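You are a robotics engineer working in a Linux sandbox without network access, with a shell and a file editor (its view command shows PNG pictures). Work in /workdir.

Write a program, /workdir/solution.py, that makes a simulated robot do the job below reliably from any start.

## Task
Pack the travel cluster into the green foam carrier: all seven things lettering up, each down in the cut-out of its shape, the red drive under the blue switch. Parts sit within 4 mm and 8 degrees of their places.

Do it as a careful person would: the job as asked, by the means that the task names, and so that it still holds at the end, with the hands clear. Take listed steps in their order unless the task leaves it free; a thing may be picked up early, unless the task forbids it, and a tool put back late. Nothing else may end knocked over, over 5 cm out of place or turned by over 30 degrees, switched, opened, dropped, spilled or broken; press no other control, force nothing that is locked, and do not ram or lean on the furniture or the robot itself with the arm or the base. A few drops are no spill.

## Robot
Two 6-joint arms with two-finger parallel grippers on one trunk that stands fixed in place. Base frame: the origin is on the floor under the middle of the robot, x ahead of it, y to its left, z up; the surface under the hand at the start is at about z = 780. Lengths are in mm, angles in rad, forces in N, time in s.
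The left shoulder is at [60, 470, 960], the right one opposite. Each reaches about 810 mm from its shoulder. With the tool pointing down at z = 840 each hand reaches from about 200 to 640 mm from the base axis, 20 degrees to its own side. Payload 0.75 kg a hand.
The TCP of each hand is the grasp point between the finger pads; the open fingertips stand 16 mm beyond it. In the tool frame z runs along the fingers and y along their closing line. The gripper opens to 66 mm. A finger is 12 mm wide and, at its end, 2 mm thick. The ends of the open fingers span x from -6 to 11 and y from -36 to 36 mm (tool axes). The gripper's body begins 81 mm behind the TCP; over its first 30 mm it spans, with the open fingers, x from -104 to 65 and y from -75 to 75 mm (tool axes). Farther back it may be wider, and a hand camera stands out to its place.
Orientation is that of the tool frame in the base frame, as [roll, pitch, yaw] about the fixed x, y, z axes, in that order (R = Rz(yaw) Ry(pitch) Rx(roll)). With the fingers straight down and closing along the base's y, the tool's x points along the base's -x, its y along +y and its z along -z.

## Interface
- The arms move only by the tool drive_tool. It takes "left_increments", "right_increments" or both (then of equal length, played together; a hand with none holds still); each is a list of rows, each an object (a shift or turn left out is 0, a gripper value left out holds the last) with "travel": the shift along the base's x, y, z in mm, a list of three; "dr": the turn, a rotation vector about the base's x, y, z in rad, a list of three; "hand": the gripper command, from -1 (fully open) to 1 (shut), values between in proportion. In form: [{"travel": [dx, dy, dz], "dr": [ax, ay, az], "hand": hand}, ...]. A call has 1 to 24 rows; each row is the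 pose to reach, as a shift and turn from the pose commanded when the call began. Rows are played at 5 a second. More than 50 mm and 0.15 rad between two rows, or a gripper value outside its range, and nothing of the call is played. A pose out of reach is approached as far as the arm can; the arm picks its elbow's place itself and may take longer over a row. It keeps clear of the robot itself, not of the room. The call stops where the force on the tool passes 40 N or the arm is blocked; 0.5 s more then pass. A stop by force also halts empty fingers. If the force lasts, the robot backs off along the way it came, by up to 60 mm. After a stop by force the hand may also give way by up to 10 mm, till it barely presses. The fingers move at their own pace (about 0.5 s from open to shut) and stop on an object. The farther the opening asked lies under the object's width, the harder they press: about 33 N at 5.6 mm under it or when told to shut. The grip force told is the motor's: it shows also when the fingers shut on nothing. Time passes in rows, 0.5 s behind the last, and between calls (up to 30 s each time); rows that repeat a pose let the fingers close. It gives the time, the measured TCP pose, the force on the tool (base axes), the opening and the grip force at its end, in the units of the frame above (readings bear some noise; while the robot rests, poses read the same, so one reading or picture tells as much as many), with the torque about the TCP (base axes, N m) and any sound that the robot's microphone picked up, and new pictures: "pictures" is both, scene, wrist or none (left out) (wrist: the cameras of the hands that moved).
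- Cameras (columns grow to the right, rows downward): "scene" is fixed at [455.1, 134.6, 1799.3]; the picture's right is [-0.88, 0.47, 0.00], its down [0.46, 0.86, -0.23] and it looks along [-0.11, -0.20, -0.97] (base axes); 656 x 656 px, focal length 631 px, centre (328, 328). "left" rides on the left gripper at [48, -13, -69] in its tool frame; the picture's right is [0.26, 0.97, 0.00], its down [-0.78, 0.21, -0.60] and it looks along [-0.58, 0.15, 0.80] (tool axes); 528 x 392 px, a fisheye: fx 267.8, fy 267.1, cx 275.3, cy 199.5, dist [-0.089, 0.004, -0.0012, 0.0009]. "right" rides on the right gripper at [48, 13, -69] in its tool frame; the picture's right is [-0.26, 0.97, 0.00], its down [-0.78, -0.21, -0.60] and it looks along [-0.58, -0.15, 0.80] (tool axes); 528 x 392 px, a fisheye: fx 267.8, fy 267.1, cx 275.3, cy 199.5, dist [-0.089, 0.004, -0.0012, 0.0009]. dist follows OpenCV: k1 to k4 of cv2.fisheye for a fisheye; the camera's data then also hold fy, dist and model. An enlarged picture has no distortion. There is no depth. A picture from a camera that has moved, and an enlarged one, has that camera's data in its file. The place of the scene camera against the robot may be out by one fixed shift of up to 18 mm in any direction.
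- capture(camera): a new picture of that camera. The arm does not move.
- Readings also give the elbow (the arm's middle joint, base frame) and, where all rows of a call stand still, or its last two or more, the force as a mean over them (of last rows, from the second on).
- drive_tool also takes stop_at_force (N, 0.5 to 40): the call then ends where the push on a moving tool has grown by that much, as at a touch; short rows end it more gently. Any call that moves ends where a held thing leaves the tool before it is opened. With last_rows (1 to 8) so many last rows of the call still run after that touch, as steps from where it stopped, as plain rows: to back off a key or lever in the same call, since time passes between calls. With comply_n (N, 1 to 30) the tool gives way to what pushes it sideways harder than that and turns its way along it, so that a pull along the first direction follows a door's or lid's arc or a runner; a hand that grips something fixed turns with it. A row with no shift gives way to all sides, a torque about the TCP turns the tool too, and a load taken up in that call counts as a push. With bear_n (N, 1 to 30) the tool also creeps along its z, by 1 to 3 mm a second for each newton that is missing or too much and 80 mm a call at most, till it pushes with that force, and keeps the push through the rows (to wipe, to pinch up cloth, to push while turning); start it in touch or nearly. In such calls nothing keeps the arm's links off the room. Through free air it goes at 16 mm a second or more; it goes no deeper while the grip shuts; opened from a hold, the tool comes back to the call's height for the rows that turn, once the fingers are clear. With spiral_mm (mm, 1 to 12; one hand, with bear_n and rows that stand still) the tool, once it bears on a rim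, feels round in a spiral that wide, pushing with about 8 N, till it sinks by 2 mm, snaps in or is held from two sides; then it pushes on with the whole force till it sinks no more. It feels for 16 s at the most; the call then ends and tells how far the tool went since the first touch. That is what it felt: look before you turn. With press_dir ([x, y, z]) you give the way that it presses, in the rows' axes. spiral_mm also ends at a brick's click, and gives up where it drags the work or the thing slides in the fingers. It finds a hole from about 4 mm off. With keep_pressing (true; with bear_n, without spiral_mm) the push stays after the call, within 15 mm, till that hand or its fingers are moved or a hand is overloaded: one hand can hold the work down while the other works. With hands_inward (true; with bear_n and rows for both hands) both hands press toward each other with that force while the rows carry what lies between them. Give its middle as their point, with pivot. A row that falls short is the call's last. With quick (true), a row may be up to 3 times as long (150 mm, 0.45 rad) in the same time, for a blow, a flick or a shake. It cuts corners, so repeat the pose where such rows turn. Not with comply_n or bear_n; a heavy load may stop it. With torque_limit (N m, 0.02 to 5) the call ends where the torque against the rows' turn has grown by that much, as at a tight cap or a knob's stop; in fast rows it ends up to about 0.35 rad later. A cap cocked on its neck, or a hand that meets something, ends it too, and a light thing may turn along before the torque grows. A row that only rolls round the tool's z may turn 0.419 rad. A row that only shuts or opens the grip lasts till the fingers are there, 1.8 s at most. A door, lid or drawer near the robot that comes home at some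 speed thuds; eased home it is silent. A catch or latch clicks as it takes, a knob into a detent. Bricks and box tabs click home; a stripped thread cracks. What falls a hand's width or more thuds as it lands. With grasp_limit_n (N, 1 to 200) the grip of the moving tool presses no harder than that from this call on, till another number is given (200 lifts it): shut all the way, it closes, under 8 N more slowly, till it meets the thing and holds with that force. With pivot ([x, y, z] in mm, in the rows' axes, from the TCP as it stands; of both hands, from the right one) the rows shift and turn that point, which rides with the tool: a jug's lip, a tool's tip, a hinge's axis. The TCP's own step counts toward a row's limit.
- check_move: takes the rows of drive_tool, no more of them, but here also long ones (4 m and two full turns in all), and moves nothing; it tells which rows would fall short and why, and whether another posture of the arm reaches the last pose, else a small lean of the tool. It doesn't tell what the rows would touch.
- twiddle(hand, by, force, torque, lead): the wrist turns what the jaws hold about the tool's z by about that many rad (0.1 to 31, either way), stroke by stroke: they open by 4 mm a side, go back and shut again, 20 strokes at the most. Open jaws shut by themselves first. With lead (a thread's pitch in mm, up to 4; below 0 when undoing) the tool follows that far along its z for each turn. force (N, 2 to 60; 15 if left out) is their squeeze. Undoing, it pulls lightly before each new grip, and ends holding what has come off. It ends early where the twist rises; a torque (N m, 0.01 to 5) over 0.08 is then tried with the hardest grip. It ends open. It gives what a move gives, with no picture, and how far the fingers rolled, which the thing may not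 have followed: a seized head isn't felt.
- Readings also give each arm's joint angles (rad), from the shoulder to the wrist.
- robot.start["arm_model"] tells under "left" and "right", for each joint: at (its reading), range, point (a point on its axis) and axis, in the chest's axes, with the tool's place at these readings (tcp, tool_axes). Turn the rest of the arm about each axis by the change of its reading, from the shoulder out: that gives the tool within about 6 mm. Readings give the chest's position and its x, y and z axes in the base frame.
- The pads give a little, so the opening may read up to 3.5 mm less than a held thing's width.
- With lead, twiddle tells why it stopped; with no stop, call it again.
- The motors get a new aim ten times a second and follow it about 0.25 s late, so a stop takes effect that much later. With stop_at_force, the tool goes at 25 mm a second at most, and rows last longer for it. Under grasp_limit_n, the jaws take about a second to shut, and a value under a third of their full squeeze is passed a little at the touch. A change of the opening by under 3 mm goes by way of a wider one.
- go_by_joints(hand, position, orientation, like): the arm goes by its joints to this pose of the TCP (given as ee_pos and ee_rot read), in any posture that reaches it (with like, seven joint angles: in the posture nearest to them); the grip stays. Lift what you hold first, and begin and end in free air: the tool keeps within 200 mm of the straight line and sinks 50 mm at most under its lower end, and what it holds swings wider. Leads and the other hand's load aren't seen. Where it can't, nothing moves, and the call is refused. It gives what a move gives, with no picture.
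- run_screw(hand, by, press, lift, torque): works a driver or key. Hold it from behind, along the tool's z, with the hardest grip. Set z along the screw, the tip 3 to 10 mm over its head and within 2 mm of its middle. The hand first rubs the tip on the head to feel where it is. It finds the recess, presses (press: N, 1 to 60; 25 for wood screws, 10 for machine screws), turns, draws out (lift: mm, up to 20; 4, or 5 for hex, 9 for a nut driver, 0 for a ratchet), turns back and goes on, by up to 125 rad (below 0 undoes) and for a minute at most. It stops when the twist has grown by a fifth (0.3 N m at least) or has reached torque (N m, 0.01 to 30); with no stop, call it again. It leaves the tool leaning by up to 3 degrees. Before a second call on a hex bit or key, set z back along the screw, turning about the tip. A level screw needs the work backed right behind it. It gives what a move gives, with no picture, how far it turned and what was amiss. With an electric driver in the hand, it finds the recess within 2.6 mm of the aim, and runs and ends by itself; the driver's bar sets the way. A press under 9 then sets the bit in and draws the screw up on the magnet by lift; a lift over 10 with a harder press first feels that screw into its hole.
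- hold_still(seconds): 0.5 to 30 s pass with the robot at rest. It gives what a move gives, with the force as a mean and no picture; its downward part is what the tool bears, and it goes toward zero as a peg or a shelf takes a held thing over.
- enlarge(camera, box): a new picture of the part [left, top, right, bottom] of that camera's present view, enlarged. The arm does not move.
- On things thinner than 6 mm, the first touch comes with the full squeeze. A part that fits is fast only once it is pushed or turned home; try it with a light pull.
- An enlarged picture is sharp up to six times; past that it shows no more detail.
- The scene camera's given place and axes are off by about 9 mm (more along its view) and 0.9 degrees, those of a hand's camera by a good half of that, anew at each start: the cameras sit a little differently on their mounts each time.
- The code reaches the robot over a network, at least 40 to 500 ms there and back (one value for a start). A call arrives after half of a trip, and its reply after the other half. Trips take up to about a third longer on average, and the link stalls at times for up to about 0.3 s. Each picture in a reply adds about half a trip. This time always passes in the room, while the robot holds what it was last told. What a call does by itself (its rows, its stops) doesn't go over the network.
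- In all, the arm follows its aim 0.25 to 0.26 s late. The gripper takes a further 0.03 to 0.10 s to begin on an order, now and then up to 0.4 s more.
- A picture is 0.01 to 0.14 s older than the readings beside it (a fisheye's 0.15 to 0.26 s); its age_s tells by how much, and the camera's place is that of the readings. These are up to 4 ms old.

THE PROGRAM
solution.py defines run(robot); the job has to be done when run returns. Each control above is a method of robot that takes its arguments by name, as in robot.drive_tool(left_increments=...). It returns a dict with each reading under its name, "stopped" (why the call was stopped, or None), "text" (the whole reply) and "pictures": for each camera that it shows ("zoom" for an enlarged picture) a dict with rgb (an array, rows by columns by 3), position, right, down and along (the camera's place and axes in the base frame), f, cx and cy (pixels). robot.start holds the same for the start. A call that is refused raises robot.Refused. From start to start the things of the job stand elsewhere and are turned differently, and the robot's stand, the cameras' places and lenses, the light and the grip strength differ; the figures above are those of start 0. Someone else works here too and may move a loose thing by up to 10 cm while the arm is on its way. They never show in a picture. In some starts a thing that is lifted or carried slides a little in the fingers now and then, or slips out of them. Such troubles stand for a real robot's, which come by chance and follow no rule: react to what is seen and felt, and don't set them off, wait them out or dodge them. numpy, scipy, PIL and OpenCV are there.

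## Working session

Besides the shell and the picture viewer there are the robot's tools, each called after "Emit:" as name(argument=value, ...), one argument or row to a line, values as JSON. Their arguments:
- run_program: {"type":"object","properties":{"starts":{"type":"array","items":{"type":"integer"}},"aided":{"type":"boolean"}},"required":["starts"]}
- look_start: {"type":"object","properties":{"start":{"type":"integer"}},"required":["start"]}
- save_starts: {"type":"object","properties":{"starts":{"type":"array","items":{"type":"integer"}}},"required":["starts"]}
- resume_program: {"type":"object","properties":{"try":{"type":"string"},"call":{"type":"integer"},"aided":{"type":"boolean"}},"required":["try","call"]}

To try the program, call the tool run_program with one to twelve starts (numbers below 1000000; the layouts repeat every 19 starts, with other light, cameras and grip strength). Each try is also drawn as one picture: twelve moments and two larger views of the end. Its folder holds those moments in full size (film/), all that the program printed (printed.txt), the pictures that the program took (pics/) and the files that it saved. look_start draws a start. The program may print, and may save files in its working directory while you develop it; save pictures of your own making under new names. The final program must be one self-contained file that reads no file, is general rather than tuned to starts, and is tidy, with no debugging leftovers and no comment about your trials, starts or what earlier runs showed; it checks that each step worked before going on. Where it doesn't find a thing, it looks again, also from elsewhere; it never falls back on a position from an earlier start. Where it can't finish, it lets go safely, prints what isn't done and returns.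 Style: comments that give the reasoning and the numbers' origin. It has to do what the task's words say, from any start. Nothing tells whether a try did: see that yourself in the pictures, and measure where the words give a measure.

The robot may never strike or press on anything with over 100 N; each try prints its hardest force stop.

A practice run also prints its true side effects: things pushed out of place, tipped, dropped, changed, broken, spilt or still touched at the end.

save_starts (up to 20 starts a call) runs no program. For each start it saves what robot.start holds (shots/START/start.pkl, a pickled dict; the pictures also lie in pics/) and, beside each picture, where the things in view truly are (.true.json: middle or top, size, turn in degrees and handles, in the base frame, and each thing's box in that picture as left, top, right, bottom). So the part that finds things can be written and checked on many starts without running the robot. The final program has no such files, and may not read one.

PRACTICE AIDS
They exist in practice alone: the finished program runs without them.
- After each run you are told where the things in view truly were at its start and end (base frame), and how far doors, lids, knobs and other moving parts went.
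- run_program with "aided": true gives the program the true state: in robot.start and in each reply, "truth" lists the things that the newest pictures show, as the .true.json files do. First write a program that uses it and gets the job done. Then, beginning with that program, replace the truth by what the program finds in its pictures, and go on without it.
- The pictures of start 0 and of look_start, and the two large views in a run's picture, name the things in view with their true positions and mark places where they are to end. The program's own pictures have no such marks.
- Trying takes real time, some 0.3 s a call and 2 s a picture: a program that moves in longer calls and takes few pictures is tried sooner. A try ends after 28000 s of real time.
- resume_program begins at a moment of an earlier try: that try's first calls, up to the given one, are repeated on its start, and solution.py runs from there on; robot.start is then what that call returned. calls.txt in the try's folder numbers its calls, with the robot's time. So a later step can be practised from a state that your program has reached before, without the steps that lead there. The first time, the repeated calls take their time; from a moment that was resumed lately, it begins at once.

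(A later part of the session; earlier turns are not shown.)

```bash
cd /workdir/dev; cat parts/40_arm.py parts/50_hand.py; cat harness.py; cat ed.py
```

```text
# ---------------------------------------------------------------- the arms

JOINTS = [0, 1, 3, 4, 5, 6]      # the third of the seven readings is no joint on these arms
FULL_OPENING = 66.0
TRAVEL_HEIGHT = FOAM_TOP + 45    # packed things stand 11 mm proud, and long moves sag up to 17 mm
# A joint that breaks loose from its friction slips on by about twice this (rad), so smaller
# corrections are not worth making.
SLIP = np.array([1.0, 2.0, 2.0, 3.0, 3.0, 3.0]) * 1e-3


class Chain:
    """The arm's kinematics: it swings, pitches at shoulder and elbow, and has a ball wrist.

    The lengths come from the model that the robot gives."""

    def __init__(self, model, chest):
        at, points = np.array(model["at"])[JOINTS], apply(chest, np.array(model["point"])[JOINTS])
        self.limits = np.array(model["range"])[JOINTS]
        self.sense = np.sign(model["axis"][0][2])     # the left arm counts swing and rolls clockwise
        self.shoulder = points[1]
        upper = (points[2] - points[1]) @ about(2, self.sense * at[0])
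        self.crank = np.arctan2(upper[0], upper[2]) - at[1]
        self.upper, self.fore = norm(upper), norm(points[4] - points[2])
        self.hand = norm(apply(chest, model["tcp"]) - points[4])

    def forward(self, angles):
        swing, shoulder, elbow, twist, bend, roll = angles
        upper = about(2, self.sense * swing) @ about(1, shoulder + self.crank)
        fore = upper @ about(1, elbow - self.crank)
        hand = fore @ about(2, self.sense * twist) @ about(1, bend) @ about(2, self.sense * roll)
        return pose(hand, self.shoulder + (self.upper * upper + self.fore * fore + self.hand * hand)[:, 2])

    def wrist(self, m):
        """The wrist's middle for tool pose(s) m, from the shoulder."""
        return m[..., :3, 3] - self.hand * m[..., :3, 2] - self.shoulder

    def bearing(self, m):
        wrist = self.wrist(m)
        return np.arctan2(wrist[..., 1], wrist[..., 0])

    def solve(self, m):
        """The joint angles for tool pose(s) m, elbow up; beyond reach, those of the stretched arm."""
        wrist, a, b = self.wrist(m), self.upper, self.fore
        span = np.clip(norm(wrist), 20, a + b - 1)
        upper = np.arctan2(norm(wrist[..., :2]), wrist[..., 2]) - np.arccos((a * a + span ** 2 - b * b) / (2 * a * span))
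        elbow = np.arccos((span ** 2 - a * a - b * b) / (2 * a * b))
        hand = about(1, -upper - elbow) @ about(2, -self.bearing(m)) @ m[..., :3, :3]
        return np.stack([self.sense * self.bearing(m), upper - self.crank, elbow + self.crank,
                         self.sense * np.arctan2(hand[..., 1, 2], hand[..., 0, 2]),
                         np.arccos(np.clip(hand[..., 2, 2], -1, 1)),
                         self.sense * np.arctan2(hand[..., 2, 1], -hand[..., 2, 0])], -1)

    def slack(self, m):
        """How far pose(s) m are from the end of the arm's reach (mm; a joint's degree counts as 3).

        The wrist also has to stay bent, or its two rolls would spin against each other."""
        angles = self.solve(m)
        room = np.minimum(angles - self.limits[:, 0], self.limits[:, 1] - angles).min(-1)
        room = np.minimum(room, angles[..., 4] - 10 * DEG)
        return np.minimum(self.upper + self.fore - 2 - norm(self.wrist(m)), 3 * room / DEG)

    def heading(self, m):
        """The way along the ground that the hand's camera faces, counted on through the roll's range."""
        rough = self.bearing(m) - self.sense * self.solve(m)[5]
        return rough + wrap(np.arctan2(-m[0, 1], m[1, 1]) - rough)

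    def path(self, begin, end, step):
        """Joint angles from pose to pose, easing in and out, about `step` mm apart.

        The wrist goes straight, which keeps it in reach, and the hand turns about the vertical
        the way that its roll allows."""
        headings, wrists = [self.heading(m) for m in (begin, end)], [self.wrist(m) for m in (begin, end)]
        leans = [about(2, -heading) @ m[:3, :3] for heading, m in zip(headings, (begin, end))]
        spin, tilt = headings[1] - headings[0], turn_vector(leans[1] @ leans[0].T)
        count = max(norm(wrists[1] - wrists[0]) / step, (abs(spin) + norm(tilt)) / min(0.11, step / 100))
        even = np.linspace(0, 1, int(count * 1.25) + 2)[1:]
        out = []
        for share in even - 0.04 * np.sin(2 * np.pi * even):
            rot = about(2, headings[0] + spin * share) @ turn(tilt * share) @ leans[0]
            wrist = self.shoulder + wrists[0] + (wrists[1] - wrists[0]) * share
            angles = self.solve(pose(rot, wrist + self.hand * rot[:, 2]))
            roll = self.sense * (self.sense * angles[0] - headings[0] - spin * share)
            angles[5] = roll + wrap(angles[5] - roll)
            out.append(np.clip(angles, self.limits[:, 0] + 0.01, self.limits[:, 1] - 0.01))
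        return out

    def play(self, angles):
        """How far each joint's aim has to lead it before it moves (rad, measured with slow ramps).

        The shoulder's friction grows with the weight on it, so with the arm's stretch."""
        stretch = norm(self.wrist(self.forward(angles))[:2])
        return np.array([2.7, 2.0 + 0.027 * stretch, 5.0, 3.0, 3.0, 2.7]) * 1e-3


class Arm:
    """One arm. Its methods take and give true poses of the tool in the room."""

    def __init__(self, robot, side):
        self.robot, self.side = robot, side
        start = robot.start
        chest = pose(np.transpose(start["chest axes"]), start["chest position"])
        self.chain = Chain(start["arm_model"][side], chest)
        self.lag = np.zeros(6)            # how far each joint's aim is ahead of the joint
        self.height_error = 0.0           # true height less read height
        self.turn_error = np.zeros(3)     # the same for the turn, in axes that swing with the arm
        self.wood, self.mount_share = None, 0.0
        self.read(start)
        self.mount = inverse(self.reading) @ camera_pose(start["pictures"][side])
        self.given_mount = self.mount
        self.load, self.held = None, None     # the kind of thing in the fingers, and its pose there
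        self.mark, self.sure = 0.0, 0.0       # its lettering when that pose was fitted; the fit's quality
        self.view(start, empty=True)

    def read(self, reply):
        self.angles = np.array(reply[self.side + "_joint angles"])[JOINTS]
        self.reading = self.chain.forward(self.angles)
        self.opening = reply[self.side + "_grip_width"]

    def swing(self, m):
        return about(2, self.chain.bearing(m))

    def corrected(self, m, way):
        error = self.swing(m) @ turn(way * self.turn_error) @ np.swapaxes(self.swing(m), -1, -2)
        return raised(pose(error @ m[..., :3, :3], m[..., :3, 3]), way * self.height_error)

    @property
    def pose(self):
        return self.corrected(self.reading, 1)

    def as_read(self, m):
        return self.corrected(m, -1)

    def slack(self, m):
        return self.chain.slack(self.as_read(m))

    def correct(self, seen, height, yaw=None):
        """Learn the tool's true lean and height from a level thing just seen; gives its true pose."""
        in_tool = inverse(self.pose) @ seen
        true = level(0, 0, height, yaw_of(seen) if yaw is None else yaw) @ inverse(in_tool)
        self.height_error = true[2, 3] - self.reading[2, 3]
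        self.turn_error = self.swing(self.reading).T @ difference(true, self.reading)[3:]
        return self.pose @ in_tool

    def drive(self, aims, opening=None, **options):
        """Send the joints' aims one after the other, as rows of drive_tool."""
        aim = self.angles + self.lag
        poses = [self.chain.forward(aim)]
        for aim in aims:
            last, new = poses[-1], self.chain.forward(aim)
            step = difference(new, last)
            count = int(max(norm(step[:3]) / 49, norm(step[3:]) / 0.147)) + 1    # a row's limits
            poses += [between(last, new, (i + 1) / count) for i in range(count)]
        hand = {} if opening is None else {"hand": float(np.clip(1 - 2 * opening / FULL_OPENING, -1, 1))}
        for first in range(0, len(poses) - 1, 24):
            steps = [difference(m, poses[first]) for m in poses[first + 1:first + 25]]
            rows = [{"travel": step[:3].tolist(), "dr": step[3:].tolist(), **hand} for step in steps]
            reply = self.robot.drive_tool(**{self.side + "_increments": rows}, **options)
            self.read(reply)
            if reply["stopped"]:
                self.lag = np.zeros(6)    # after a stop the robot aims at about where it stands
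                raise Stopped(f"the {self.side} arm was stopped: {reply['stopped']}")
        self.lag = aim - self.angles
        return reply

    def go(self, *targets, step=35.0, opening=None, touching=False):
        """Move straight through poses. Each joint's aim leads it by its play, in the way it moves."""
        path = [self.angles]
        for target in targets:
            if self.slack(target) < 0:
                raise Trouble(f"the {self.side} arm does not reach there")
            path += self.chain.path(self.chain.forward(path[-1]), self.as_read(target), step)
        lead, run, aims = np.clip(self.lag / self.chain.play(self.angles), -1, 1), np.zeros(6), []
        for before, angles in zip(path, path[1:]):
            lead = np.clip(lead + (angles - before) / SLIP, -1, 1)
            run = np.where(np.sign(run) * (angles - before) > -1e-4, run, 0) + angles - before
            aims.append(angles + lead * self.chain.play(angles))
        self.drive(aims, opening)
        if not touching:
            # In free air no joint trails its aim by more than its play, and one that has just slid
            # some way trails by just that. This keeps errors of the reckoning from adding up.
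            play = self.chain.play(self.angles)
            self.lag = np.where(np.abs(run) > 0.025, lead * play, np.clip(self.lag, -play, play))

    def travel(self, target, opening=None):
        """Go to a pose over everything. A load stays low, so that it doesn't fall far if it slips."""
        points = hand_points(self.opening)
        if self.load:
            points = np.vstack([points, apply(self.held, self.load.hull)])
        over = [raised(m, max(0, TRAVEL_HEIGHT - apply(m, points)[:, 2].min())) for m in (self.pose, target)]
        self.go(*[m for m in over if self.slack(m) > 0], target, opening=opening)

    def park(self):
        """Beside the shoulder, where the scene camera sees past the arm."""
        aside = hand_pose(self.chain.shoulder * [1, 1.1, 1] + [160, 0, 140], 0, 0)
        if norm(self.miss(aside)[:3]) > 40:
            self.travel(aside, FULL_OPENING)

    def miss(self, target):
        """What is left to go to a pose: the shift of the fingertips, and the turn."""
        tips = pose(np.eye(3), [0, 0, FINGERTIP])
        return difference(target @ tips, self.pose @ tips)

    def settle(self, target, tolerance, tries=4):
        """Step toward a pose till it is met within the tolerance (3 in mm, 3 in rad)."""
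        for _ in range(tries):
            if (np.abs(self.miss(target)) < tolerance).all():
                break
            self.go(target, step=8.0)

    def grip(self, opening, **options):
        self.drive([self.angles + self.lag] * 2, opening, **options)

    def let_go(self, by):
        """Open just a little, as neighbours and foam are near, and draw back along the fingers."""
        self.load = None
        self.grip(min(self.opening + by, FULL_OPENING))
        back = backed(self.pose, 45)
        self.go(back if self.slack(back) > 0 else shifted(back, -20 * unit(self.chain.wrist(back))), step=12)

    def look(self, empty=False):
        """A picture of the hand camera. It is up to 0.26 s old, so the arm stands still first."""
        return self.view(self.drive([self.angles + self.lag], pictures="wrist"), empty)

    def view(self, reply, empty):
        """The reply's picture less the fingers. Empty fingers also show where the camera sits."""
        view = View(reply["pictures"][self.side], self.pose @ self.mount, self.wood)
        self.wood = view.wood
        if empty and self.mount_share < 0.9:
            tool, share, _ = fit_fingers(view, view.pose @ inverse(self.given_mount), self.opening)
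            if share > max(0.6, self.mount_share):
                self.mount, self.mount_share = inverse(tool) @ view.pose, share
                view.pose = self.pose @ self.mount
        return view.without([apply(self.pose, finger(part, side, self.opening))
                             for part in FINGER_PARTS for side in (-1, 1)])


# ---------------------------------------------------------------- the hand's poses and its room

PAD = np.array([4.2, 0, FINGERTIP])    # the middle between the fingertips, in the tool frame
# From enlarged side views: a finger from the tip up (z, thickness, least x, greatest x), then the
# front edges of the fingers' rail, of the housing on the hand's back and of the camera.
FINGER_PROFILE = [(16, 2, -1, 9), (11, 4, -3, 10), (6, 7, -4, 11), (0, 10, -7, 12), (-8, 13, -10, 14),
                  (-20, 19, -14, 16), (-40, 28, -21, 20)]
FINGER_SKIN = np.array([(x, y, z) for z, thick, *xs in FINGER_PROFILE for x in xs for y in (0, thick)])
BODY = np.array([(x, y, -78) for x in (-24, 34) for y in (-77, -50, 50, 77)]
                + [(x, y, z) for x, z in [(-104, -92), (-85, -98), (60, -68)] for y in np.linspace(-28, 28, 5)])


def hand_points(opening):
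    return np.vstack([finger(FINGER_SKIN, side, opening) for side in (-1, 1)] + [BODY])


def hand_pose(point, heading, lean):
    """The tool with its fingertips at a point, leaning about the line that they close along.

    With a lean below 0 the wrist goes the way that the camera faces, and the camera comes to look
    from straight above; the other way it soon sees too little of what lies under the hand."""
    rot = about(2, heading) @ about(1, -lean) @ np.diag([-1.0, 1, -1])
    return pose(rot, point - rot @ PAD)


def backed(m, by):
    return shifted(m, -by * m[..., :3, 2])


def pinch(top, depth, heading, lean):
    """The tool round the middle of a top face, the 10 mm wide tips reaching `depth` under it."""
    return backed(hand_pose(top, heading, lean), -(depth - 5 * abs(np.sin(lean))) / np.cos(lean))


def grip_on(kind, lean):
    """The tool in a thing's frame. The cut-outs leave no finger room, so only what stays above
    them is held: 10 mm, or 8 mm of the drive, which goes in under the foam's top."""
    return pinch(UP * kind.height, 8 if kind is DRIVE else 10, 0.0, lean)


def opening_for(width):
    return min(width + 16, FULL_OPENING)


def hook_tilts(kind):
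    """The slopes along and across a thing that put the far ends of its edges 8 mm higher."""
    return np.array([0, 18 * DEG]) if kind.round else np.minimum(8 / kind.size[:2], 16 * DEG)


def low_corners(kind):
    return np.array([(0, 1), (0, -1)] if kind.round else [(1, 1), (1, -1), (-1, 1), (-1, -1)])


def hooked(kind, corner, inset, depth, share):
    """A thing over its cut-out with one lower corner `depth` down in it and `inset` off the walls.

    The arms stop about 2 mm off their aim, more than the clearance. Tilted (share 1), the corner
    enters although the rest still overhangs, and the walls then lead the thing to its place."""
    half, rise = kind.size[:2] / 2, hook_tilts(kind) * np.array(share)
    rot = turn([-corner[1] * rise[1], corner[0] * rise[0], 0])
    return pose(rot, np.r_[corner * (half + CLEARANCE - np.array(inset)), -depth] - rot @ np.r_[corner * half, 0])


def upright(kind, seen):
    """A seen pose set level about its top's middle."""
    return level(*(apply(seen, UP * kind.height) - UP * kind.height), yaw_of(seen))


def gap_to(points, kind, at):
    """How far each set of points (..., n, 3) stays beside or above a level thing at pose(s) `at`."""
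    local = apply(inverse(at), points)
    beside = norm(np.maximum(np.abs(local[..., :2]) - kind.size[:2] / 2 + kind.radius, 0)) - kind.radius
    return np.maximum(beside, local[..., 2] - kind.height).min(-1, initial=99)


def footprint(kind):
    return along_edges(rounded_ring(kind.length, kind.width, kind.radius, 0), 10.0)[0]


def slanted_grips(kind):
    """(cost, tool, opening): grips that only straddle a thing, and so reach farther than a square one.

    The fingers may meet it askew and off its middle, and one may be higher than the other."""
    ends = max(kind.length / 2 - 20, 0)
    for lean, skew, roll, along, opening in itertools.product(
            (0, -20, -30, -38), range(-40, 41, 10), range(-18, 19, 6), (-ends, 0, ends),
            (opening_for(kind.width), FULL_OPENING)):
        tool = pose(about(2, skew * DEG) @ about(0, roll * DEG), [along, 0, 0]) @ hand_pose(0, 0, lean * DEG)
        fingers = apply(tool, hand_points(opening)[:-len(BODY)]).reshape(2, -1, 3)
        lowest = fingers[..., 2].min(1)
        # The lower fingertip comes to 2 mm over the table, and the hand's middle to the thing's top.
        shift = UP * (2 - lowest.min())
        shift += about(2, skew * DEG)[:, 1] * np.tan(roll * DEG) * (0.8 * kind.height - shift[2])
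        if lowest.max() + shift[2] < kind.height - 5 and gap_to(fingers + shift, kind, np.eye(4)).min() > 4:
            yield (roll / 6) ** 2 + (skew / 20) ** 2 + (lean / 25) ** 2 + abs(along) / 20, shifted(tool, shift), opening


# ---- dev harness
import os, resource, pickle, time, sys, builtins
np.set_printoptions(precision=1, suppress=True, linewidth=220)
U6 = np.array([1, 1, 1, 57.3, 57.3, 57.3])
os.makedirs('dbg', exist_ok=True)
_log = open('log.txt', 'w'); _n = [0]; _last = [None, None]; _R = {}; _moves = []
def log(*a): builtins.print(*a, file=_log, flush=True)
def print(*a): builtins.print(*a); log('!!', *a)
def _canvas(view):
    if _last[0] is not view.rgb:
        _n[0] += 1; _last[:] = [view.rgb, view.rgb.copy(), []]
    return _last[1]
_fits = {}
_ft, _fc, _go, _bf, _drive = fit_thing, fit_carrier, Arm.go, best_fit, Arm.drive
def fit_thing(view, kind, at, doubt, sunk_to=-np.inf):
    r = _ft(view, kind, at, doubt, sunk_to); _fits[id(r)] = (r, view, kind, at, doubt, sunk_to); return r
def fit_carrier(view, at, doubt, packed=()):
    r = _fc(view, at, doubt, packed); _fits[id(r)] = (r, view, None, at, doubt, [POCKETS.index(p) for p in packed]); return r
def best_fit(fits):
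    seen = []
    r = _bf(seen.append(f) or f for f in fits)
    if id(r) not in _fits: log('      no fit', len(seen)); return r
    _, view, kind, at, doubt, sunk = _fits[id(r)]; at0 = _fits.get(id(seen[0]), (0, 0, 0, at))[3]
    im = _canvas(view)
    if kind: h = apply(r[0], kind.hull); h[:, 2] = np.maximum(h[:, 2], sunk); pts = along_edges(view.silhouette(h), 1.5)[0]
    else: pts = np.vstack([apply(r[0], FOAM_EDGES[0])] + [view.outline(apply(r[0] @ POCKETS[i].floor, POCKETS[i].kind.hull), r[0][2, 3])[0] for i in sunk if i])
    for x, y in np.round(view.project(pts)).astype(int):
        if 0 <= x < im.shape[1] and 0 <= y < im.shape[0]: im[y, x] = ((0, 255, 255) if kind else (255, 0, 255)) if view.clear[y, x] else (90, 90, 90)
    cv2.imwrite(f'dbg/{_n[0]:03d}.png', im[..., ::-1])
    _last[2].append((kind and kind.name, at0, doubt, sunk, np.packbits(view.clear > 0), tuple(r)))
    pickle.dump(({k: v for k, v in view.__dict__.items() if k in ('pose', 'rgb', 'bend', 'focal', 'centre', 'wood')}, _last[2]), open(f'dbg/{_n[0]:03d}.pkl', 'wb'))
    log(f'      #{_n[0]} {"S" if view.bend is None else "W"} {kind.name if kind else "carrier"} at', r[0][:3, 3], f'yaw {yaw_of(r[0])/DEG:.1f} tilt {tilt_of(r[0])/DEG:.1f} moved', difference(inverse(at0) @ r[0], np.eye(4)) * U6, f'q {r[1]:.2f} {r[2]} n{len(seen)}')
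    keep = _fits[id(r)]; _fits.clear(); _fits[id(r)] = keep
    return r
def _go2(self, *t, **k):
    a0, l0 = self.angles, self.lag
    _go(self, *t, **k)
    _moves.append((self.side, a0, l0, self.chain.solve(self.as_read(t[-1])), self.angles, bool(k.get('touching')), bool(self.load), k.get('step', 35)))
    log(f'    go {self.side}', t[-1][:3, 3], 'miss', self.miss(t[-1]) * U6, f'open {self.opening}', 'T' if k.get('touching') else '')
Arm.go = _go2
def _wrap(cls, name, before=None, after=None):
    f = getattr(cls, name)
    def g(self, *a, **k):
        if before: before(self, *a, **k)
        r = f(self, *a, **k)
        if after: after(self, r, *a, **k)
        return r
    setattr(cls, name, g)
def _step(job, st):
    g = st.grip; lean = Rotation.from_matrix((g.tool @ np.diag([-1, 1, -1, 1]))[:3, :3]).as_euler('ZXY', degrees=True)
    if isinstance(st, Drag): d = f"drag {st.piece.kind.name if st.piece else 'carrier'} {difference(st.goal, st.piece.pose if st.piece else job.layout.carrier)[[0, 1, 5]] * U6[[0, 1, 5]]}"
    else: d = f"{'pack' if st.pocket else 'relay'} {st.piece.kind.name} from {st.piece.pose[:3, 3]}" + ('' if st.pocket else f' to {st.spot[:2, 3]}')
    log(f'== {d} {g.arm.side} lean {-lean[2]:.0f} t={time.time() - _R["t"]:.0f} cpu={time.process_time():.0f} mem={resource.getrusage(0).ru_maxrss >> 10}')
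_wrap(Job, 'attempt', _step, lambda *a: pickle.dump(_moves, open('moves.pkl', 'wb')))
def _ins(job, arm, pocket, rim, corner): _R['rim'] = rim; _R['corner'] = corner; log('  -- insert corner', corner)
_wrap(Job, 'insert', _ins, lambda job, r, *a: log('  -- inserted', r))
def _watch(job, r, arm, *a, **k):
    rel = inverse(_R['rim']) @ r; half = arm.load.size[:2] / 2; low = apply(rel, np.r_[_R['corner'] * half, 0])
    log('   rel', difference(rel, np.eye(4)) * U6, 'gap', half + CLEARANCE - _R['corner'] * low[:2], f'depth {-low[2]:.1f}', 'held', apply(arm.held, UP * arm.load.height), 'err', arm.turn_error / DEG, round(arm.height_error, 1))
_wrap(Job, 'watch', None, _watch)
def _surv(job, r):
    L = job.layout; log('  survey', 'carrier', L.carrier[:2, 3], round(yaw_of(L.carrier) / DEG, 1), [(p.kind.name.split()[1], *p.pose[:3, 3].round().tolist(), round(yaw_of(p.pose) / DEG)) for p in L.loose], 'clutter', len(L.clutter), 'packed', len(L.packed))
    if not _R.get('c'): _R['c'] = 1; pickle.dump((L.clutter, L.table, job.scene_shift), open('clutter.pkl', 'wb'))
_wrap(Job, 'survey', None, _surv)
_wrap(Job, 'calibrate', lambda job: _R.update(t=time.time()), lambda job, r: log('  shift', job.scene_shift, [(a.turn_error / DEG, round(a.height_error, 1), round(a.mount_share, 2)) for a in job.arms]))
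def sub(f,a,b,n=1):
    s=open(f).read(); assert s.count(a)>=1,(f,a); open(f,'w').write(s.replace(a,b) if n==0 else s.replace(a,b,n))
def cut(f,a,b,new):
    s=open(f).read(); i=s.index(a); j=s.index(b,i); open(f,'w').write(s[:i]+new+s[j:])
B,T,V,A,H,P,J=['parts/'+n+'.py' for n in ('10_base','20_things','30_vision','40_arm','50_hand','60_plan','70_job')]
```

```bash
cd /workdir; for s in 61 62 64 65 66 68 69 70; do echo "--- $s"; grep -E "^==|^!!|inserted False" runs/019_start$s/log.txt | cut -c1-130; done; ls runs/019_start62 runs/019_start62/film
```

```text
--- 61
== pack yellow aerial from [369.6  20.1 779.9] left lean -10 t=40 cpu=5 mem=176
!! the yellow aerial lies elsewhere than was planned for
== pack yellow aerial from [329.3 -40.4 779.6] left lean 10 t=60 cpu=9 mem=179
== drag carrier [-120.   20.    0.] left lean -0 t=137 cpu=12 mem=179
== pack white node from [341.5 287.3 779.9] left lean -0 t=174 cpu=15 mem=179
== relay black charger from [ 458.7 -384.2  780. ] to [354. -80.] right lean -0 t=257 cpu=18 mem=179
== pack black charger from [354. -80. 780.] left lean -20 t=300 cpu=21 mem=183
== drag carrier [ -80. -100.   15.] left lean -0 t=379 cpu=25 mem=183
== pack white node from [ 578.1 -170.8  780. ] right lean -10 t=416 cpu=28 mem=183
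== pack red drive from [ 357.2 -218.2  779.2] right lean -20 t=482 cpu=30 mem=183
== pack blue switch from [470.5 383.2 779.5] left lean -0 t=557 cpu=33 mem=183
== pack orange battery from [ 470.1 -276.2  779.4] right lean -26 t=636 cpu=36 mem=183
!! the right arm was stopped: stopped in row 1 (right hand): the held thing left the tool; the commanded pose is now the measured 
== pack orange battery from [ 471.6 -276.   779.5] right lean -26 t=683 cpu=37 mem=183
!! the right arm was stopped: stopped in row 21 (right hand): the held thing left the tool; the commanded pose is now the measured
== drag carrier [-20. -60.   0.] left lean -0 t=729 cpu=38 mem=183
== pack orange battery from [ 404.9 -273.   779.6] right lean -20 t=774 cpu=39 mem=183
== drag carrier [181.4  91.1 -20.1] left lean -10 t=909 cpu=42 mem=183
== drag carrier [52.1 35.7 11.5] left lean -10 t=961 cpu=43 mem=183
== drag carrier [47.4 32.6 12.5] left lean -10 t=991 cpu=43 mem=183
== drag carrier [45.7 29.5 13. ] left lean -10 t=1021 cpu=45 mem=183
!! All seven things are packed.
--- 62
== pack yellow aerial from [ 407.8 -371.   779.9] right lean -10 t=39 cpu=4 mem=168
  -- inserted False
== pack orange battery from [ 264.2 -131.1  779.6] left lean -26 t=135 cpu=7 mem=168
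== drag carrier [-60. -80. -30.] left lean -0 t=240 cpu=10 mem=168
== drag carrier [-40. -80. -30.] left lean -0 t=276 cpu=13 mem=168
== pack black charger from [ 330.2 -255.8  780.1] right lean -20 t=308 cpu=16 mem=168
== drag carrier [-60. -40. -45.] right lean -0 t=388 cpu=19 mem=168
== relay white node from [420.1 232.9 779.9] to [290. -80.] left lean -20 t=424 cpu=22 mem=168
== drag carrier [-20.   0. -30.] right lean -0 t=454 cpu=24 mem=168
== pack white node from [290. -80. 780.] right lean -0 t=479 cpu=25 mem=168
== pack red drive from [ 437.6 -285.4  779.2] right lean -10 t=537 cpu=28 mem=168
== pack blue switch from [481.4 353.6 779.4] left lean -10 t=614 cpu=31 mem=168
== pack white node from [ 331.8 -167.2  779.7] right lean -0 t=712 cpu=34 mem=168
== drag carrier [79.6 50.1 53.9] left lean -0 t=814 cpu=36 mem=168
== drag carrier [49.  90.9 48.7] left lean -0 t=894 cpu=37 mem=168
== drag carrier [47.8 92.2 48.7] left lean -0 t=934 cpu=38 mem=168
== drag carrier [47.8 92.2 48.7] left lean -0 t=968 cpu=40 mem=168
!! All seven things are packed.
--- 64
== pack white node from [378.  306.8 779.7] left lean -0 t=40 cpu=5 mem=202
!! the white node lies elsewhere than was planned for
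== pack white node from [283.2 307.7 779.5] left lean -10 t=67 cpu=9 mem=202
== relay white node from [ 553.6 -195.8  779.7] to [386. -16.] right lean -0 t=157 cpu=14 mem=202
== pack white node from [386. -16. 780.] left lean -10 t=213 cpu=17 mem=202
== relay red drive from [ 388.3 -191.9  779.3] to [ 386. -224.] right lean -0 t=293 cpu=21 mem=202
== drag carrier [-120.  -40.  -45.] left lean -0 t=328 cpu=24 mem=202
== pack black charger from [ 346.4 -363.8  779.9] right lean 10 t=361 cpu=26 mem=202
== drag carrier [-80.   0. -30.] left lean 10 t=435 cpu=29 mem=202
== pack yellow aerial from [ 305.4 -187.8  779.8] right lean -0 t=462 cpu=30 mem=202
== pack orange battery from [ 436.9 -404.1  779.9] right lean -10 t=508 cpu=32 mem=202
== pack red drive from [ 386. -224.  780.] right lean -20 t=582 cpu=35 mem=202
== pack blue switch from [512.6 311.5 778.6] left lean -0 t=676 cpu=37 mem=202
== drag carrier [121.8   9.   33. ] left lean 10 t=765 cpu=40 mem=202
== drag carrier [50.9 19.9 27. ] left lean -0 t=805 cpu=41 mem=202
== drag carrier [36.9 27.2 22.4] left lean -0 t=837 cpu=42 mem=202
== drag carrier [38.5 27.2 21.5] left lean -0 t=911 cpu=43 mem=202
!! All seven things are packed.
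--- 65
== relay orange battery from [ 343.5 -372.   779.6] to [306. -32.] right lean -0 t=34 cpu=4 mem=168
== pack orange battery from [306. -32. 780.] left lean -0 t=84 cpu=7 mem=168
== drag carrier [-20.  20.  45.] left lean -0 t=164 cpu=10 mem=172
== pack yellow aerial from [ 526.3 -264.8  779.8] right lean -0 t=199 cpu=12 mem=173
== pack black charger from [ 475.8 -176.6  780.2] right lean -10 t=265 cpu=15 mem=176
== pack white node from [354.2 304.6 779.5] left lean -20 t=337 cpu=18 mem=180
== pack red drive from [ 399.2 -171.1  778.9] right lean -20 t=405 cpu=21 mem=180
== pack blue switch from [461.9 274.1 779.1] left lean -10 t=465 cpu=24 mem=180
== pack white node from [ 292.4 -115.2  779.9] left lean -26 t=531 cpu=27 mem=181
== drag carrier [ 17.9   5.8 -34. ] left lean -0 t=628 cpu=29 mem=181
!! All seven things are packed.
--- 66
== pack white node from [ 410.9 -174.4  779.4] right lean -10 t=39 cpu=5 mem=170
== pack white node from [310.5 230.1 780.3] left lean -10 t=132 cpu=9 mem=204
== relay red drive from [ 519.  -165.1  779.1] to [ 562. -240.] right lean -0 t=213 cpu=12 mem=211
== drag carrier [-100.  -60.  -45.] right lean -26 t=261 cpu=15 mem=211
== pack orange battery from [ 481.7 -406.5  780.2] right lean -0 t=305 cpu=17 mem=211
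== pack black charger from [ 305.6 -190.9  780. ] right lean -0 t=379 cpu=19 mem=211
== pack yellow aerial from [ 434.2 -283.4  779.7] right lean -10 t=444 cpu=22 mem=211
== pack red drive from [ 562. -240.  780.] right lean -0 t=502 cpu=24 mem=211
== pack blue switch from [434.6 180.7 778.7] left lean -20 t=575 cpu=27 mem=211
== drag carrier [82.8 64.5 43.9] right lean -20 t=688 cpu=29 mem=211
!! All seven things are packed.
--- 68
== pack white node from [ 516.4 -461.8  780.4] right lean -10 t=37 cpu=5 mem=194
!! the white node lies elsewhere than was planned for
== pack white node from [ 559.  -436.2  775.1] right lean 10 t=56 cpu=9 mem=203
== drag carrier [-100.  -40.  -30.] right lean -0 t=141 cpu=13 mem=210
== pack orange battery from [ 518.1 -337.   779.9] right lean -0 t=178 cpu=16 mem=210
== pack red drive from [ 330.3 -339.6  779.4] right lean -10 t=257 cpu=20 mem=210
== pack black charger from [ 362.6 -235.1  779.7] right lean -10 t=329 cpu=23 mem=210
== pack white node from [542.4 121.9 779. ] left lean -20 t=406 cpu=27 mem=210
== pack yellow aerial from [ 363.7 -451.   779.9] right lean -26 t=472 cpu=30 mem=210
== relay blue switch from [349.3 127.1 778.6] to [370.  96.] left lean -0 t=536 cpu=32 mem=210
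== pack blue switch from [370.  96. 780.] right lean -20 t=568 cpu=34 mem=210
!! the right arm was stopped: stopped in row 3 (right hand): the held thing left the tool; the commanded pose is now the measured 
== pack blue switch from [368.7  92.  778.5] right lean -26 t=615 cpu=35 mem=210
== drag carrier [89.7 26.1 23.7] right lean -20 t=715 cpu=37 mem=210
!! All seven things are packed.
--- 69
== relay red drive from [412.2 -39.  779.2] to [418. -48.] right lean -0 t=37 cpu=4 mem=170
== pack red drive from [418. -48. 780.] left lean -26 t=90 cpu=7 mem=170
== pack blue switch from [522.9 271.7 778.4] left lean -26 t=178 cpu=10 mem=170
== relay black charger from [500.6 -69.8 779.4] to [402. -16.] right lean -10 t=269 cpu=14 mem=170
!! the black charger lies elsewhere than was planned for
== pack black charger from [454.7 -24.6 783.5] left lean -20 t=294 cpu=16 mem=170
== relay orange battery from [ 433.1 -383.6  779.5] to [402. -48.] right lean -0 t=379 cpu=20 mem=170
== pack orange battery from [402. -48. 780.] left lean -20 t=414 cpu=23 mem=170
== drag carrier [-60.  20.  45.] left lean -0 t=494 cpu=26 mem=170
== pack yellow aerial from [612.7 -79.9 779.5] right lean -33 t=536 cpu=29 mem=176
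== drag carrier [-20.  20.  30.] left lean -0 t=645 cpu=32 mem=176
== pack white node from [431.1 280.8 779.8] left lean -20 t=694 cpu=34 mem=176
== relay white node from [ 444.9 -155.3  779.6] to [402. -80.] right lean -0 t=787 cpu=37 mem=176
== pack white node from [402. -80. 780.] left lean -26 t=867 cpu=39 mem=176
== drag carrier [ 57.   -1.3 -38.6] left lean -0 t=935 cpu=41 mem=176
!! All seven things are packed.
--- 70
== drag white node [-75.2  93.5   0. ] left lean -38 t=34 cpu=4 mem=154
== pack white node from [276.6 272.7 779.7] left lean -0 t=71 cpu=6 mem=165
== pack black charger from [ 450.8 -320.6  779.8] right lean -0 t=147 cpu=10 mem=170
== pack yellow aerial from [ 380.1 -414.5  779.9] right lean -0 t=219 cpu=13 mem=170
== pack orange battery from [ 554.4 -195.   779.8] right lean -10 t=276 cpu=16 mem=170
!! the right arm was stopped: stopped in row 9 (right hand): the held thing left the tool; the commanded pose is now the measured 
== pack orange battery from [ 562.  -194.5  779.8] right lean 10 t=311 cpu=18 mem=170
== pack white node from [552.4 137.3 780. ] left lean -10 t=378 cpu=22 mem=170
== pack red drive from [ 355.1 -278.1  779.4] right lean -20 t=440 cpu=24 mem=170
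== pack blue switch from [378.8 294.5 779.1] left lean -10 t=504 cpu=27 mem=170
!! All seven things are packed.
runs/019_start62:
calls.txt
clutter.pkl
dbg
film
film.png
log.txt
moves.pkl
pics
printed.txt
solution.py

runs/019_start62/film:
00_0s.png
01_37s.png
02_79s.png
03_135s.png
04_183s.png
05_276s.png
06_358s.png
07_465s.png
08_516s.png
09_612s.png
10_650s.png
11_720s.png
```

```bash
cd /workdir; awk '/^== drag carrier/{p=1} /^== (pack|relay)/{p=0} p' runs/019_start62/log.txt | cut -c1-200 | head -150
```

```text
== drag carrier [-60. -80. -30.] left lean -0 t=240 cpu=10 mem=168
    go left [344.5 108.3 897. ] miss [ 1.7 -4.1  7.1 -0.8 -1.   0.2] open 44.0 
      #33 W carrier at [492.8  45.5 817.7] yaw 166.0 tilt 1.1 moved [-1.9 -7.1  3.7  1.  -0.4 -0.2] q 0.94 341 n1
    go left [349.1 116.4 848. ] miss [-0.  -1.7  0.5  0.1  0.   0. ] open 44.0 
      #34 W carrier at [493.7  46.9 813.4] yaw 166.0 tilt 0.1 moved [-0.  -0.3 -0.6 -0.1  0.1  0. ] q 0.97 265 n1
    go left [349.1 116.6 822. ] miss [-0.6 -0.6  0.2  0.2 -0.  -0.4] open 44.0 
    go left [344.1 100.  820.9] miss [ -6.8 -12.8   0.4  -0.8  -1.3  -7.5] open 33.8 T
    go left [352.4 109.6 865.3] miss [ 0.5 -0.5  1.1 -0.1 -0.5  0.2] open 44.0 
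    go left [ 224.1  517.1 1116.1] miss [-2.8  2.4 -6.3 -1.  -0.4  0. ] open 66.0 
      #35 S carrier at [490.6  32.  814.1] yaw 165.1 tilt 0.2 moved [ -3.6 -51.6   0.1  -0.2  -0.1  21.6] q 1.00 641 n2
      #35 S red drive at [ 437.5 -285.5  779.3] yaw 6.4 tilt 0.5 moved [ 1.   0.4 -0.7 -0.5  0.2  0.4] q 1.00 167 n1
      #35 S blue switch at [481.8 353.6 779.4] yaw 104.9 tilt 1.0 moved [ 0.2 -1.4 -0.6 -1.   0.1 -3.1] q 0.99 221 n1
      #35 S white node at [ 331.9 -167.1  779.7] yaw 100.6 tilt 0.4 moved [ 0.5  0.5 -0.3  0.4 -0.2 -1.4] q 1.00 176 n1
      #35 S white node at [420.1 232.9 780. ] yaw 38.2 tilt 0.2 moved [ 0.3  0.2 -0.  -0.2 -0.1  2.2] q 0.89 156 n1
      #35 S white node at [779.  130.7 779.9] yaw 91.6 tilt 0.3 moved [-4.3  3.5 -0.1 -0.3  0.   1.6] q 0.52 91 n3
      #35 S white node at [ 742.8 -259.1  780. ] yaw 7.8 tilt 0.0 moved [-2.2 -9.1  0.   0.  -0.   7.8] q 0.49 70 n3
      #35 S black charger at [ 330.3 -255.8  780.1] yaw -8.0 tilt 0.2 moved [-0.2  1.2  0.1  0.   0.2 -8. ] q 0.99 145 n1
  survey carrier [490.6  32. ] 165.1 [('drive', 438.0, -285.0, 779.0, 6), ('switch', 481.0, 354.0, 779.0, 105), ('node', 332.0, -167.0, 780.0, 101), ('node', 420.0, 233.0, 780.0, 38), ('charger', 330.
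== drag carrier [-40. -80. -30.] left lean -0 t=276 cpu=13 mem=168
    go left [347.2 104.  897. ] miss [ 1.3 -5.5  9.2 -1.1 -1.  -0.1] open 44.0 
      #36 W carrier at [495.2  40.3 814.4] yaw 164.9 tilt 0.1 moved [-2.3 -9.2  0.4  0.1 -0.1 -0.2] q 0.94 339 n1
    go left [352.1 112.9 848. ] miss [-1.1  0.6 -1.9  0.   0.  -0.1] open 44.0 
      #37 W carrier at [494.8  39.3 813.8] yaw 164.8 tilt 0.1 moved [ 0.1  1.1 -0.2 -0.1  0.1 -0.1] q 0.95 270 n1
    go left [351.7 112.  822. ] miss [ 0.2 -0.1  0.9  0.  -0.1  0.1] open 44.0 
    go left [367.5  93.6 821.1] miss [-0.5 -6.7  1.3 -0.1 -1.4 -5.3] open 32.9 T
    go left [371.1 100.1 864.7] miss [ 1.  -0.1  2.2  0.2 -0.4  0.2] open 43.1 
    go left [ 224.1  517.1 1116.1] miss [ -3.8   2.  -10.7  -1.5   0.5  -0.1] open 66.0 
      #38 S carrier at [500.3   8.  814.1] yaw 158.4 tilt 0.2 moved [ -3.2 -46.8   0.1  -0.1  -0.1  18.4] q 1.00 639 n2
      #38 S red drive at [ 437.5 -285.5  779.2] yaw 6.4 tilt 0.6 moved [ 1.   0.4 -0.8 -0.5  0.2  0.4] q 1.00 167 n1
      #38 S blue switch at [481.8 353.6 779.4] yaw 104.8 tilt 1.0 moved [ 0.3 -1.4 -0.6 -1.   0.1  2.8] q 0.99 220 n1
      #38 S white node at [ 331.8 -167.1  779.7] yaw 100.6 tilt 0.4 moved [ 0.5  0.6 -0.3  0.4 -0.2 -1.4] q 1.00 176 n1
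      #38 S white node at [420.1 232.8 780. ] yaw 38.2 tilt 0.2 moved [ 0.3  0.2 -0.  -0.2 -0.1  2.2] q 0.89 156 n1
      #38 S white node at [779.  130.7 779.9] yaw 91.7 tilt 0.3 moved [-4.3  3.5 -0.1 -0.3  0.   1.7] q 0.52 91 n3
      #38 S white node at [ 746.4 -233.7  779.9] yaw 9.4 tilt 0.0 moved [ 1.4  6.3 -0.1 -0.   0.   9.4] q 0.39 69 n3
      #38 S black charger at [ 330.2 -255.8  780.1] yaw -7.7 tilt 0.1 moved [-0.3 -1.3  0.1 -0.   0.1 -7.7] q 0.95 138 n1
  survey carrier [500.3   8. ] 158.4 [('drive', 438.0, -285.0, 779.0, 6), ('switch', 481.0, 354.0, 779.0, 105), ('node', 332.0, -167.0, 780.0, 101), ('node', 420.0, 233.0, 780.0, 38), ('charger', 330.
== drag carrier [-60. -40. -45.] right lean -0 t=388 cpu=19 mem=168
    go right [425.2 -34.6 897. ] miss [ 1.1  5.2 13.7  1.5 -1.7  0.1] open 44.0 
      #51 W carrier at [499.    4.2 811.6] yaw 158.3 tilt 0.7 moved [-0.1  3.9 -2.4 -0.3  0.6 -0.2] q 0.98 284 n1
    go right [422.9 -38.1 848. ] miss [-1.4  0.9 -1.5  0.2  0.  -0.2] open 44.0 
      #52 W carrier at [498.5   2.9 813.3] yaw 157.6 tilt 0.1 moved [-0.9  1.  -0.7  0.1 -0.  -0.7] q 0.94 221 n1
    go right [422.8 -38.4 822. ] miss [ 0.2  0.6 -0.5 -0.1  0.  -0.2] open 44.0 
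    go right [355.4 -13.5 821. ] miss [-4.5  2.7  0.6  1.4  1.2 -3.5] open 32.2 T
    go right [354.3 -12.  865.4] miss [ 0.9 -0.4  0.8  1.4  0.7 -0.1] open 42.2 
    go right [ 224.1 -516.9 1116.1] miss [-1.1 -4.9 -9.6  1.4 -0.4 -0.1] open 66.0 
      #53 S carrier at [450.1  -8.7 814.2] yaw 133.6 tilt 0.1 moved [ 21.1 -16.6   0.2   0.   -0.1  17.6] q 0.99 655 n2
      #53 S red drive at [ 437.5 -285.5  779.2] yaw 6.4 tilt 0.6 moved [ 1.   0.4 -0.8 -0.5  0.2  0.4] q 1.00 167 n1
      #53 S blue switch at [481.8 353.6 779.4] yaw 104.9 tilt 1.0 moved [ 0.2 -1.4 -0.6 -1.   0.1 -3.1] q 0.98 218 n1
      #53 S white node at [ 331.8 -167.2  779.7] yaw 100.6 tilt 0.5 moved [ 0.5  0.6 -0.3  0.4 -0.1 -1.4] q 1.00 176 n1
      #53 S white node at [420.2 232.9 779.9] yaw 38.2 tilt 0.2 moved [ 0.4  0.2 -0.1 -0.2 -0.1  2.2] q 0.89 156 n1
      #53 S white node at [779.1 130.6 779.9] yaw 91.2 tilt 0.2 moved [-4.4  5.9 -0.1 -0.2 -0.   1.2] q 0.48 85 n3
      #53 S white node at [ 748.4 -258.9  780. ] yaw 5.7 tilt 0.1 moved [  2.9 -10.3  -0.    0.1  -0.  -12.3] q 0.40 55 n3
  survey carrier [450.1  -8.7] 133.6 [('drive', 438.0, -285.0, 779.0, 6), ('switch', 481.0, 354.0, 779.0, 105), ('node', 332.0, -167.0, 780.0, 101), ('node', 420.0, 233.0, 780.0, 38)] clutter 35 packe
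== drag carrier [-20.   0. -30.] right lean -0 t=454 cpu=24 mem=168
    go right [ 499.1 -148.7  897. ] miss [ 3.8  3.1 11.2  1.5 -1.   0.2] open 56.1 
      #58 W carrier at [446.  -11.3 814.2] yaw 132.8 tilt 0.7 moved [ 0.9  4.7  0.2  0.1 -0.7 -0.8] q 1.00 142 n1
    go right [ 493.7 -152.5  848. ] miss [-0.1 -0.2 -1.1  0.5  0.   0.1] open 56.1 
      #59 W carrier at [449.4 -11.5 814.5] yaw 132.2 tilt 0.2 moved [-1.6 -2.2  0.5 -0.1  0.2 -0.6] q 0.99 112 n1
    go right [ 494.9 -152.6  822. ] miss [ 0.1  1.4 -1.1 -0.1 -0.3  0.1] open 56.1 
    go right [ 397.6 -157.7  822.1] miss [-2.3  4.3 -0.1  1.4  0.2 -3.5] open 40.3 T
    go right [ 398.7 -157.3  870.7] miss [-2.1  2.6 -2.1  0.5  0.3  0.2] open 50.5 
    go right [ 224.1 -516.9 1116.1] miss [-3.7 -3.9 -7.6 -2.3 -1.6  0.3] open 66.0 
      #60 S carrier at [409.8 -10.7 814.5] yaw 112.2 tilt 0.1 moved [ 6.7 11.7  0.5 -0.  -0.   6.6] q 1.00 659 n1
      #60 S red drive at [ 437.5 -285.5  779.2] yaw 6.4 tilt 0.6 moved [ 1.   0.4 -0.8 -0.5  0.2  0.4] q 1.00 167 n1
      #60 S blue switch at [481.8 353.6 779.4] yaw 104.9 tilt 1.0 moved [ 0.4 -1.4 -0.6 -1.   0.1  2.9] q 0.99 221 n1
      #60 S white node at [289.4 -86.4 779.5] yaw 69.3 tilt 0.5 moved [ 0.8  0.9 -0.5  0.5 -0.1 -2.7] q 0.99 174 n1
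      #60 S white node at [ 331.5 -167.2  779.7] yaw 100.5 tilt 0.7 moved [ 0.5  0.9 -0.3  0.7 -0.1 -1.5] q 1.00 176 n1
      #60 S white node at [779.  130.9 779.8] yaw 91.2 tilt 0.3 moved [-4.1  3.5 -0.2 -0.3 -0.   1.2] q 0.53 93 n3
      #60 S white node at [ 748.1 -259.1  780. ] yaw 4.3 tilt 0.1 moved [ 3.1 -9.1  0.   0.1 -0.   4.3] q 0.39 52 n3
  survey carrier [409.8 -10.7] 112.2 [('drive', 438.0, -285.0, 779.0, 6), ('switch', 481.0, 354.0, 779.0, 105), ('node', 290.0, -80.0, 780.0, 68), ('node', 332.0, -167.0, 780.0, 101)] clutter 35 packe
== drag carrier [79.6 50.1 53.9] left lean -0 t=814 cpu=36 mem=168
    go left [329.1  89.  908. ] miss [ 0.8 -4.1 10.9 -1.5 -1.2  0.2] open 66.0 
      #111 W carrier at [415.1  -3.5 816. ] yaw 111.7 tilt 0.5 moved [ 4.8 -7.6  2.  -0.  -0.5 -0.5] q 1.00 229 n1
    go left [335.5  96.3 859. ] miss [-0.1  0.7 -2.8  0.2 -0.  -0.1] open 66.0 
      #112 W carrier at [415.4  -4.7 814.3] yaw 111.7 tilt 0.3 moved [-0.5  0.1  0.3 -0.2  0.2  0. ] q 1.00 217 n1
    go left [335.3  95.9 833. ] miss [ 0.3  0.2 -0.3 -0.1  0.   0.4] open 66.0 
    go left [366.3  40.  832.7] miss [ 6.4 -4.5  0.8 -2.3 -0.2  1.1] open 46.8 T
    go left [360.8  42.8 876.9] miss [-0.7  0.6  5.4 -1.4  0.3 -0. ] open 56.7 
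      #113 W yellow aerial at [361.4  44.6 799.8] yaw 164.6 tilt 3.3 moved [ 1.5  2.9 -4.2  3.2  0.4  0.1] q 0.99 115 n1
      #113 W carrier at [490.8  51.3 812.3] yaw 166.1 tilt 0.2 moved [-1.4 -4.2 -1.7 -0.2  0.1  1.6] q 0.10 19 n2
    go left [ 224.1  517.1 1116.1] miss [  0.8   3.  -11.6  -1.4  -1.3   0.5] open 65.7 
      #114 S carrier at [440.4 -51.6 814.8] yaw 117.4 tilt 0.3 moved [ 19.6 108.5   0.8   0.    0.3 -47.1] q 1.00 732 n2
  survey carrier [440.4 -51.6] 117.4 [] clutter 35 packed 7
== drag carrier [49.  90.9 48.7] left lean -0 t=894 cpu=37 mem=168
    go left [351.1  40.6 908. ] miss [ 0.6 -3.7 14.5 -1.7 -1.1 -0.4] open 65.7 
      #115 W carrier at [446.5 -46.7 816.4] yaw 117.1 tilt 0.7 moved [ 1.6 -7.6  2.4  0.5  0.4 -0.3] q 0.98 222 n1
    go left [358.   46.9 859. ] miss [-0.3 -0.9 -1.   0.1  0.2 -0. ] open 65.7 
      #116 W carrier at [447.2 -45.2 813.7] yaw 117.1 tilt 0.1 moved [ 0.4 -0.6 -0.3 -0.1  0.1  0.1] q 0.98 212 n1
    go left [358.1  47.4 833. ] miss [-0.6  0.2 -0.4  0.2  0.1  0.1] open 65.7 
    go left [368.1  40.1 833.4] miss [ 7.8 -2.5 -0.1 -2.2 -0.6  1.2] open 46.5 T
    go left [360.5  40.6 879. ] miss [-1.1 -0.3  0.7 -1.   0.1 -0.3] open 56.7 
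      #117 W yellow aerial at [362.8  43.8 797. ] yaw 164.7 tilt 1.9 moved [ 0.5  0.8 -7.   1.4  1.2  0. ] q 1.00 112 n1
      #117 W carrier at [491.3  45.9 814.2] yaw 164.6 tilt 0.1 moved [-2.9 -1.2  0.2  0.  -0.1 -0.1] q 0.08 14 n2
    go left [ 224.1  517.1 1116.1] miss [ -0.6   3.  -10.1  -1.4  -1.3   0.4] open 65.7 
      #118 S carrier at [441.6 -52.9 814.3] yaw 117.4 tilt 0.3 moved [ 18.9 107.2   0.3  -0.    0.3 -47.2] q 1.00 734 n2
  survey carrier [441.6 -52.9] 117.4 [] clutter 35 packed 7
== drag carrier [47.8 92.2 48.7] left lean -0 t=934 cpu=38 mem=168
    go left [352.1  39.2 908. ] miss [-0.3 -4.7 12.  -1.8 -1.1 -0. ] open 65.7 
      #119 W carrier at [448.6 -45.6 814.3] yaw 117.2 tilt 0.1 moved [ 3.2 -9.6  0.3  0.1 -0.  -0.2] q 0.98 224 n1
    go left [359.6  46.8 859. ] miss [-1.   0.9 -1.6  0.1  0.1  0.1] open 65.7 
      #120 W carrier at [448.2 -46.3 813.6] yaw 117.2 tilt 0.1 moved [-0.4  0.8 -0.4 -0.1  0.1 -0. ] q 0.97 214 n1
    go left [359.   46.1 833. ] miss [ 0.6 -1.1  1.2  0.  -0.   0.2] open 65.7 
    go left [366.6  39.9 830.9] miss [ 8.2 -1.7 -0.7 -1.8 -0.   1. ] open 46.8 T
    go left [358.3  40.2 876.1] miss [ 0.3  1.5  1.  -0.9  0.6 -0.1] open 56.7 
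      #121 W yellow aerial at [362.1  43.8 797. ] yaw 165.2 tilt 3.3 moved [ 1.3 -0.1 -7.   3.3 -0.   0.1] q 0.99 104 n1
      #121 W carrier at [490.4  48.5 813.5] yaw 165.9 tilt 0.1 moved [-1.5 -3.5 -0.5 -0.1  0.   0.8] q 0.13 23 n2
    go left [ 224.1  517.1 1116.1] miss [ 0.6  3.3 -9.3 -1.2 -1.4  0.1] open 65.7 
      #122 S carrier at [441.6 -52.8 814.4] yaw 117.4 tilt 0.3 moved [ 19.7 106.9   0.4  -0.1   0.3 -47.7] q 1.00 735 n2
  survey carrier [441.6 -52.8] 117.4 [] clutter 35 packed 7
== drag carrier [47.8 92.2 48.7] left lean -0 t=968 cpu=40 mem=168
    go left [352.1  39.2 908. ] miss [-0.5 -5.4 11.9 -1.5 -1.2  0. ] open 65.7 
      #123 W carrier at [447.7 -46.5 814.2] yaw 117.1 tilt 0.2 moved [ 2.8 -8.4  0.2  0.2  0.1 -0.3] q 0.99 226 n1
    go left [358.9  46.3 859. ] miss [-0.4 -0.  -1.   0.3  0.1 -0.2] open 65.7 
      #124 W carrier at [448.5 -45.9 813.7] yaw 117.3 tilt 0.1 moved [ 0.1 -0.7 -0.3 -0.1 -0.1  0.2] q 0.98 211 n1
    go left [359.2  46.3 833. ] miss [ 2.  -1.2 -0.3  0.2 -0.1  0. ] open 65.7 
    go left [365.8  40.2 831.3] miss [ 9.  -2.1 -0.6 -1.8 -0.6  1.4] open 46.5 T
    go left [357.3  40.7 876.8] miss [-0.  -2.6  6.1 -1.2 -0.2 -0.5] open 56.7 
      #125 W yellow aerial at [362.   45.2 798.2] yaw 165.0 tilt 1.9 moved [ 0.6  0.1 -5.8  1.4  1.3  0.4] q 1.00 113 n1
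      #125 W carrier at [486.7  45.9 813.6] yaw 164.5 tilt 0.1 moved [ 0.6  0.1 -0.4 -0.1  0.1 -0. ] q 0.10 17 n2
    go left [ 224.1  517.1 1116.1] miss [ -0.4   3.5 -12.   -1.3  -1.3   0.4] open 65.7 
      #126 S carrier at [440.9 -51.9 814.7] yaw 117.3 tilt 0.2 moved [ 18.8 106.6   0.7  -0.    0.2 -47.2] q 1.00 736 n2
  survey carrier [440.9 -51.9] 117.3 [] clutter 34 packed 7
!! All seven things are packed.
```

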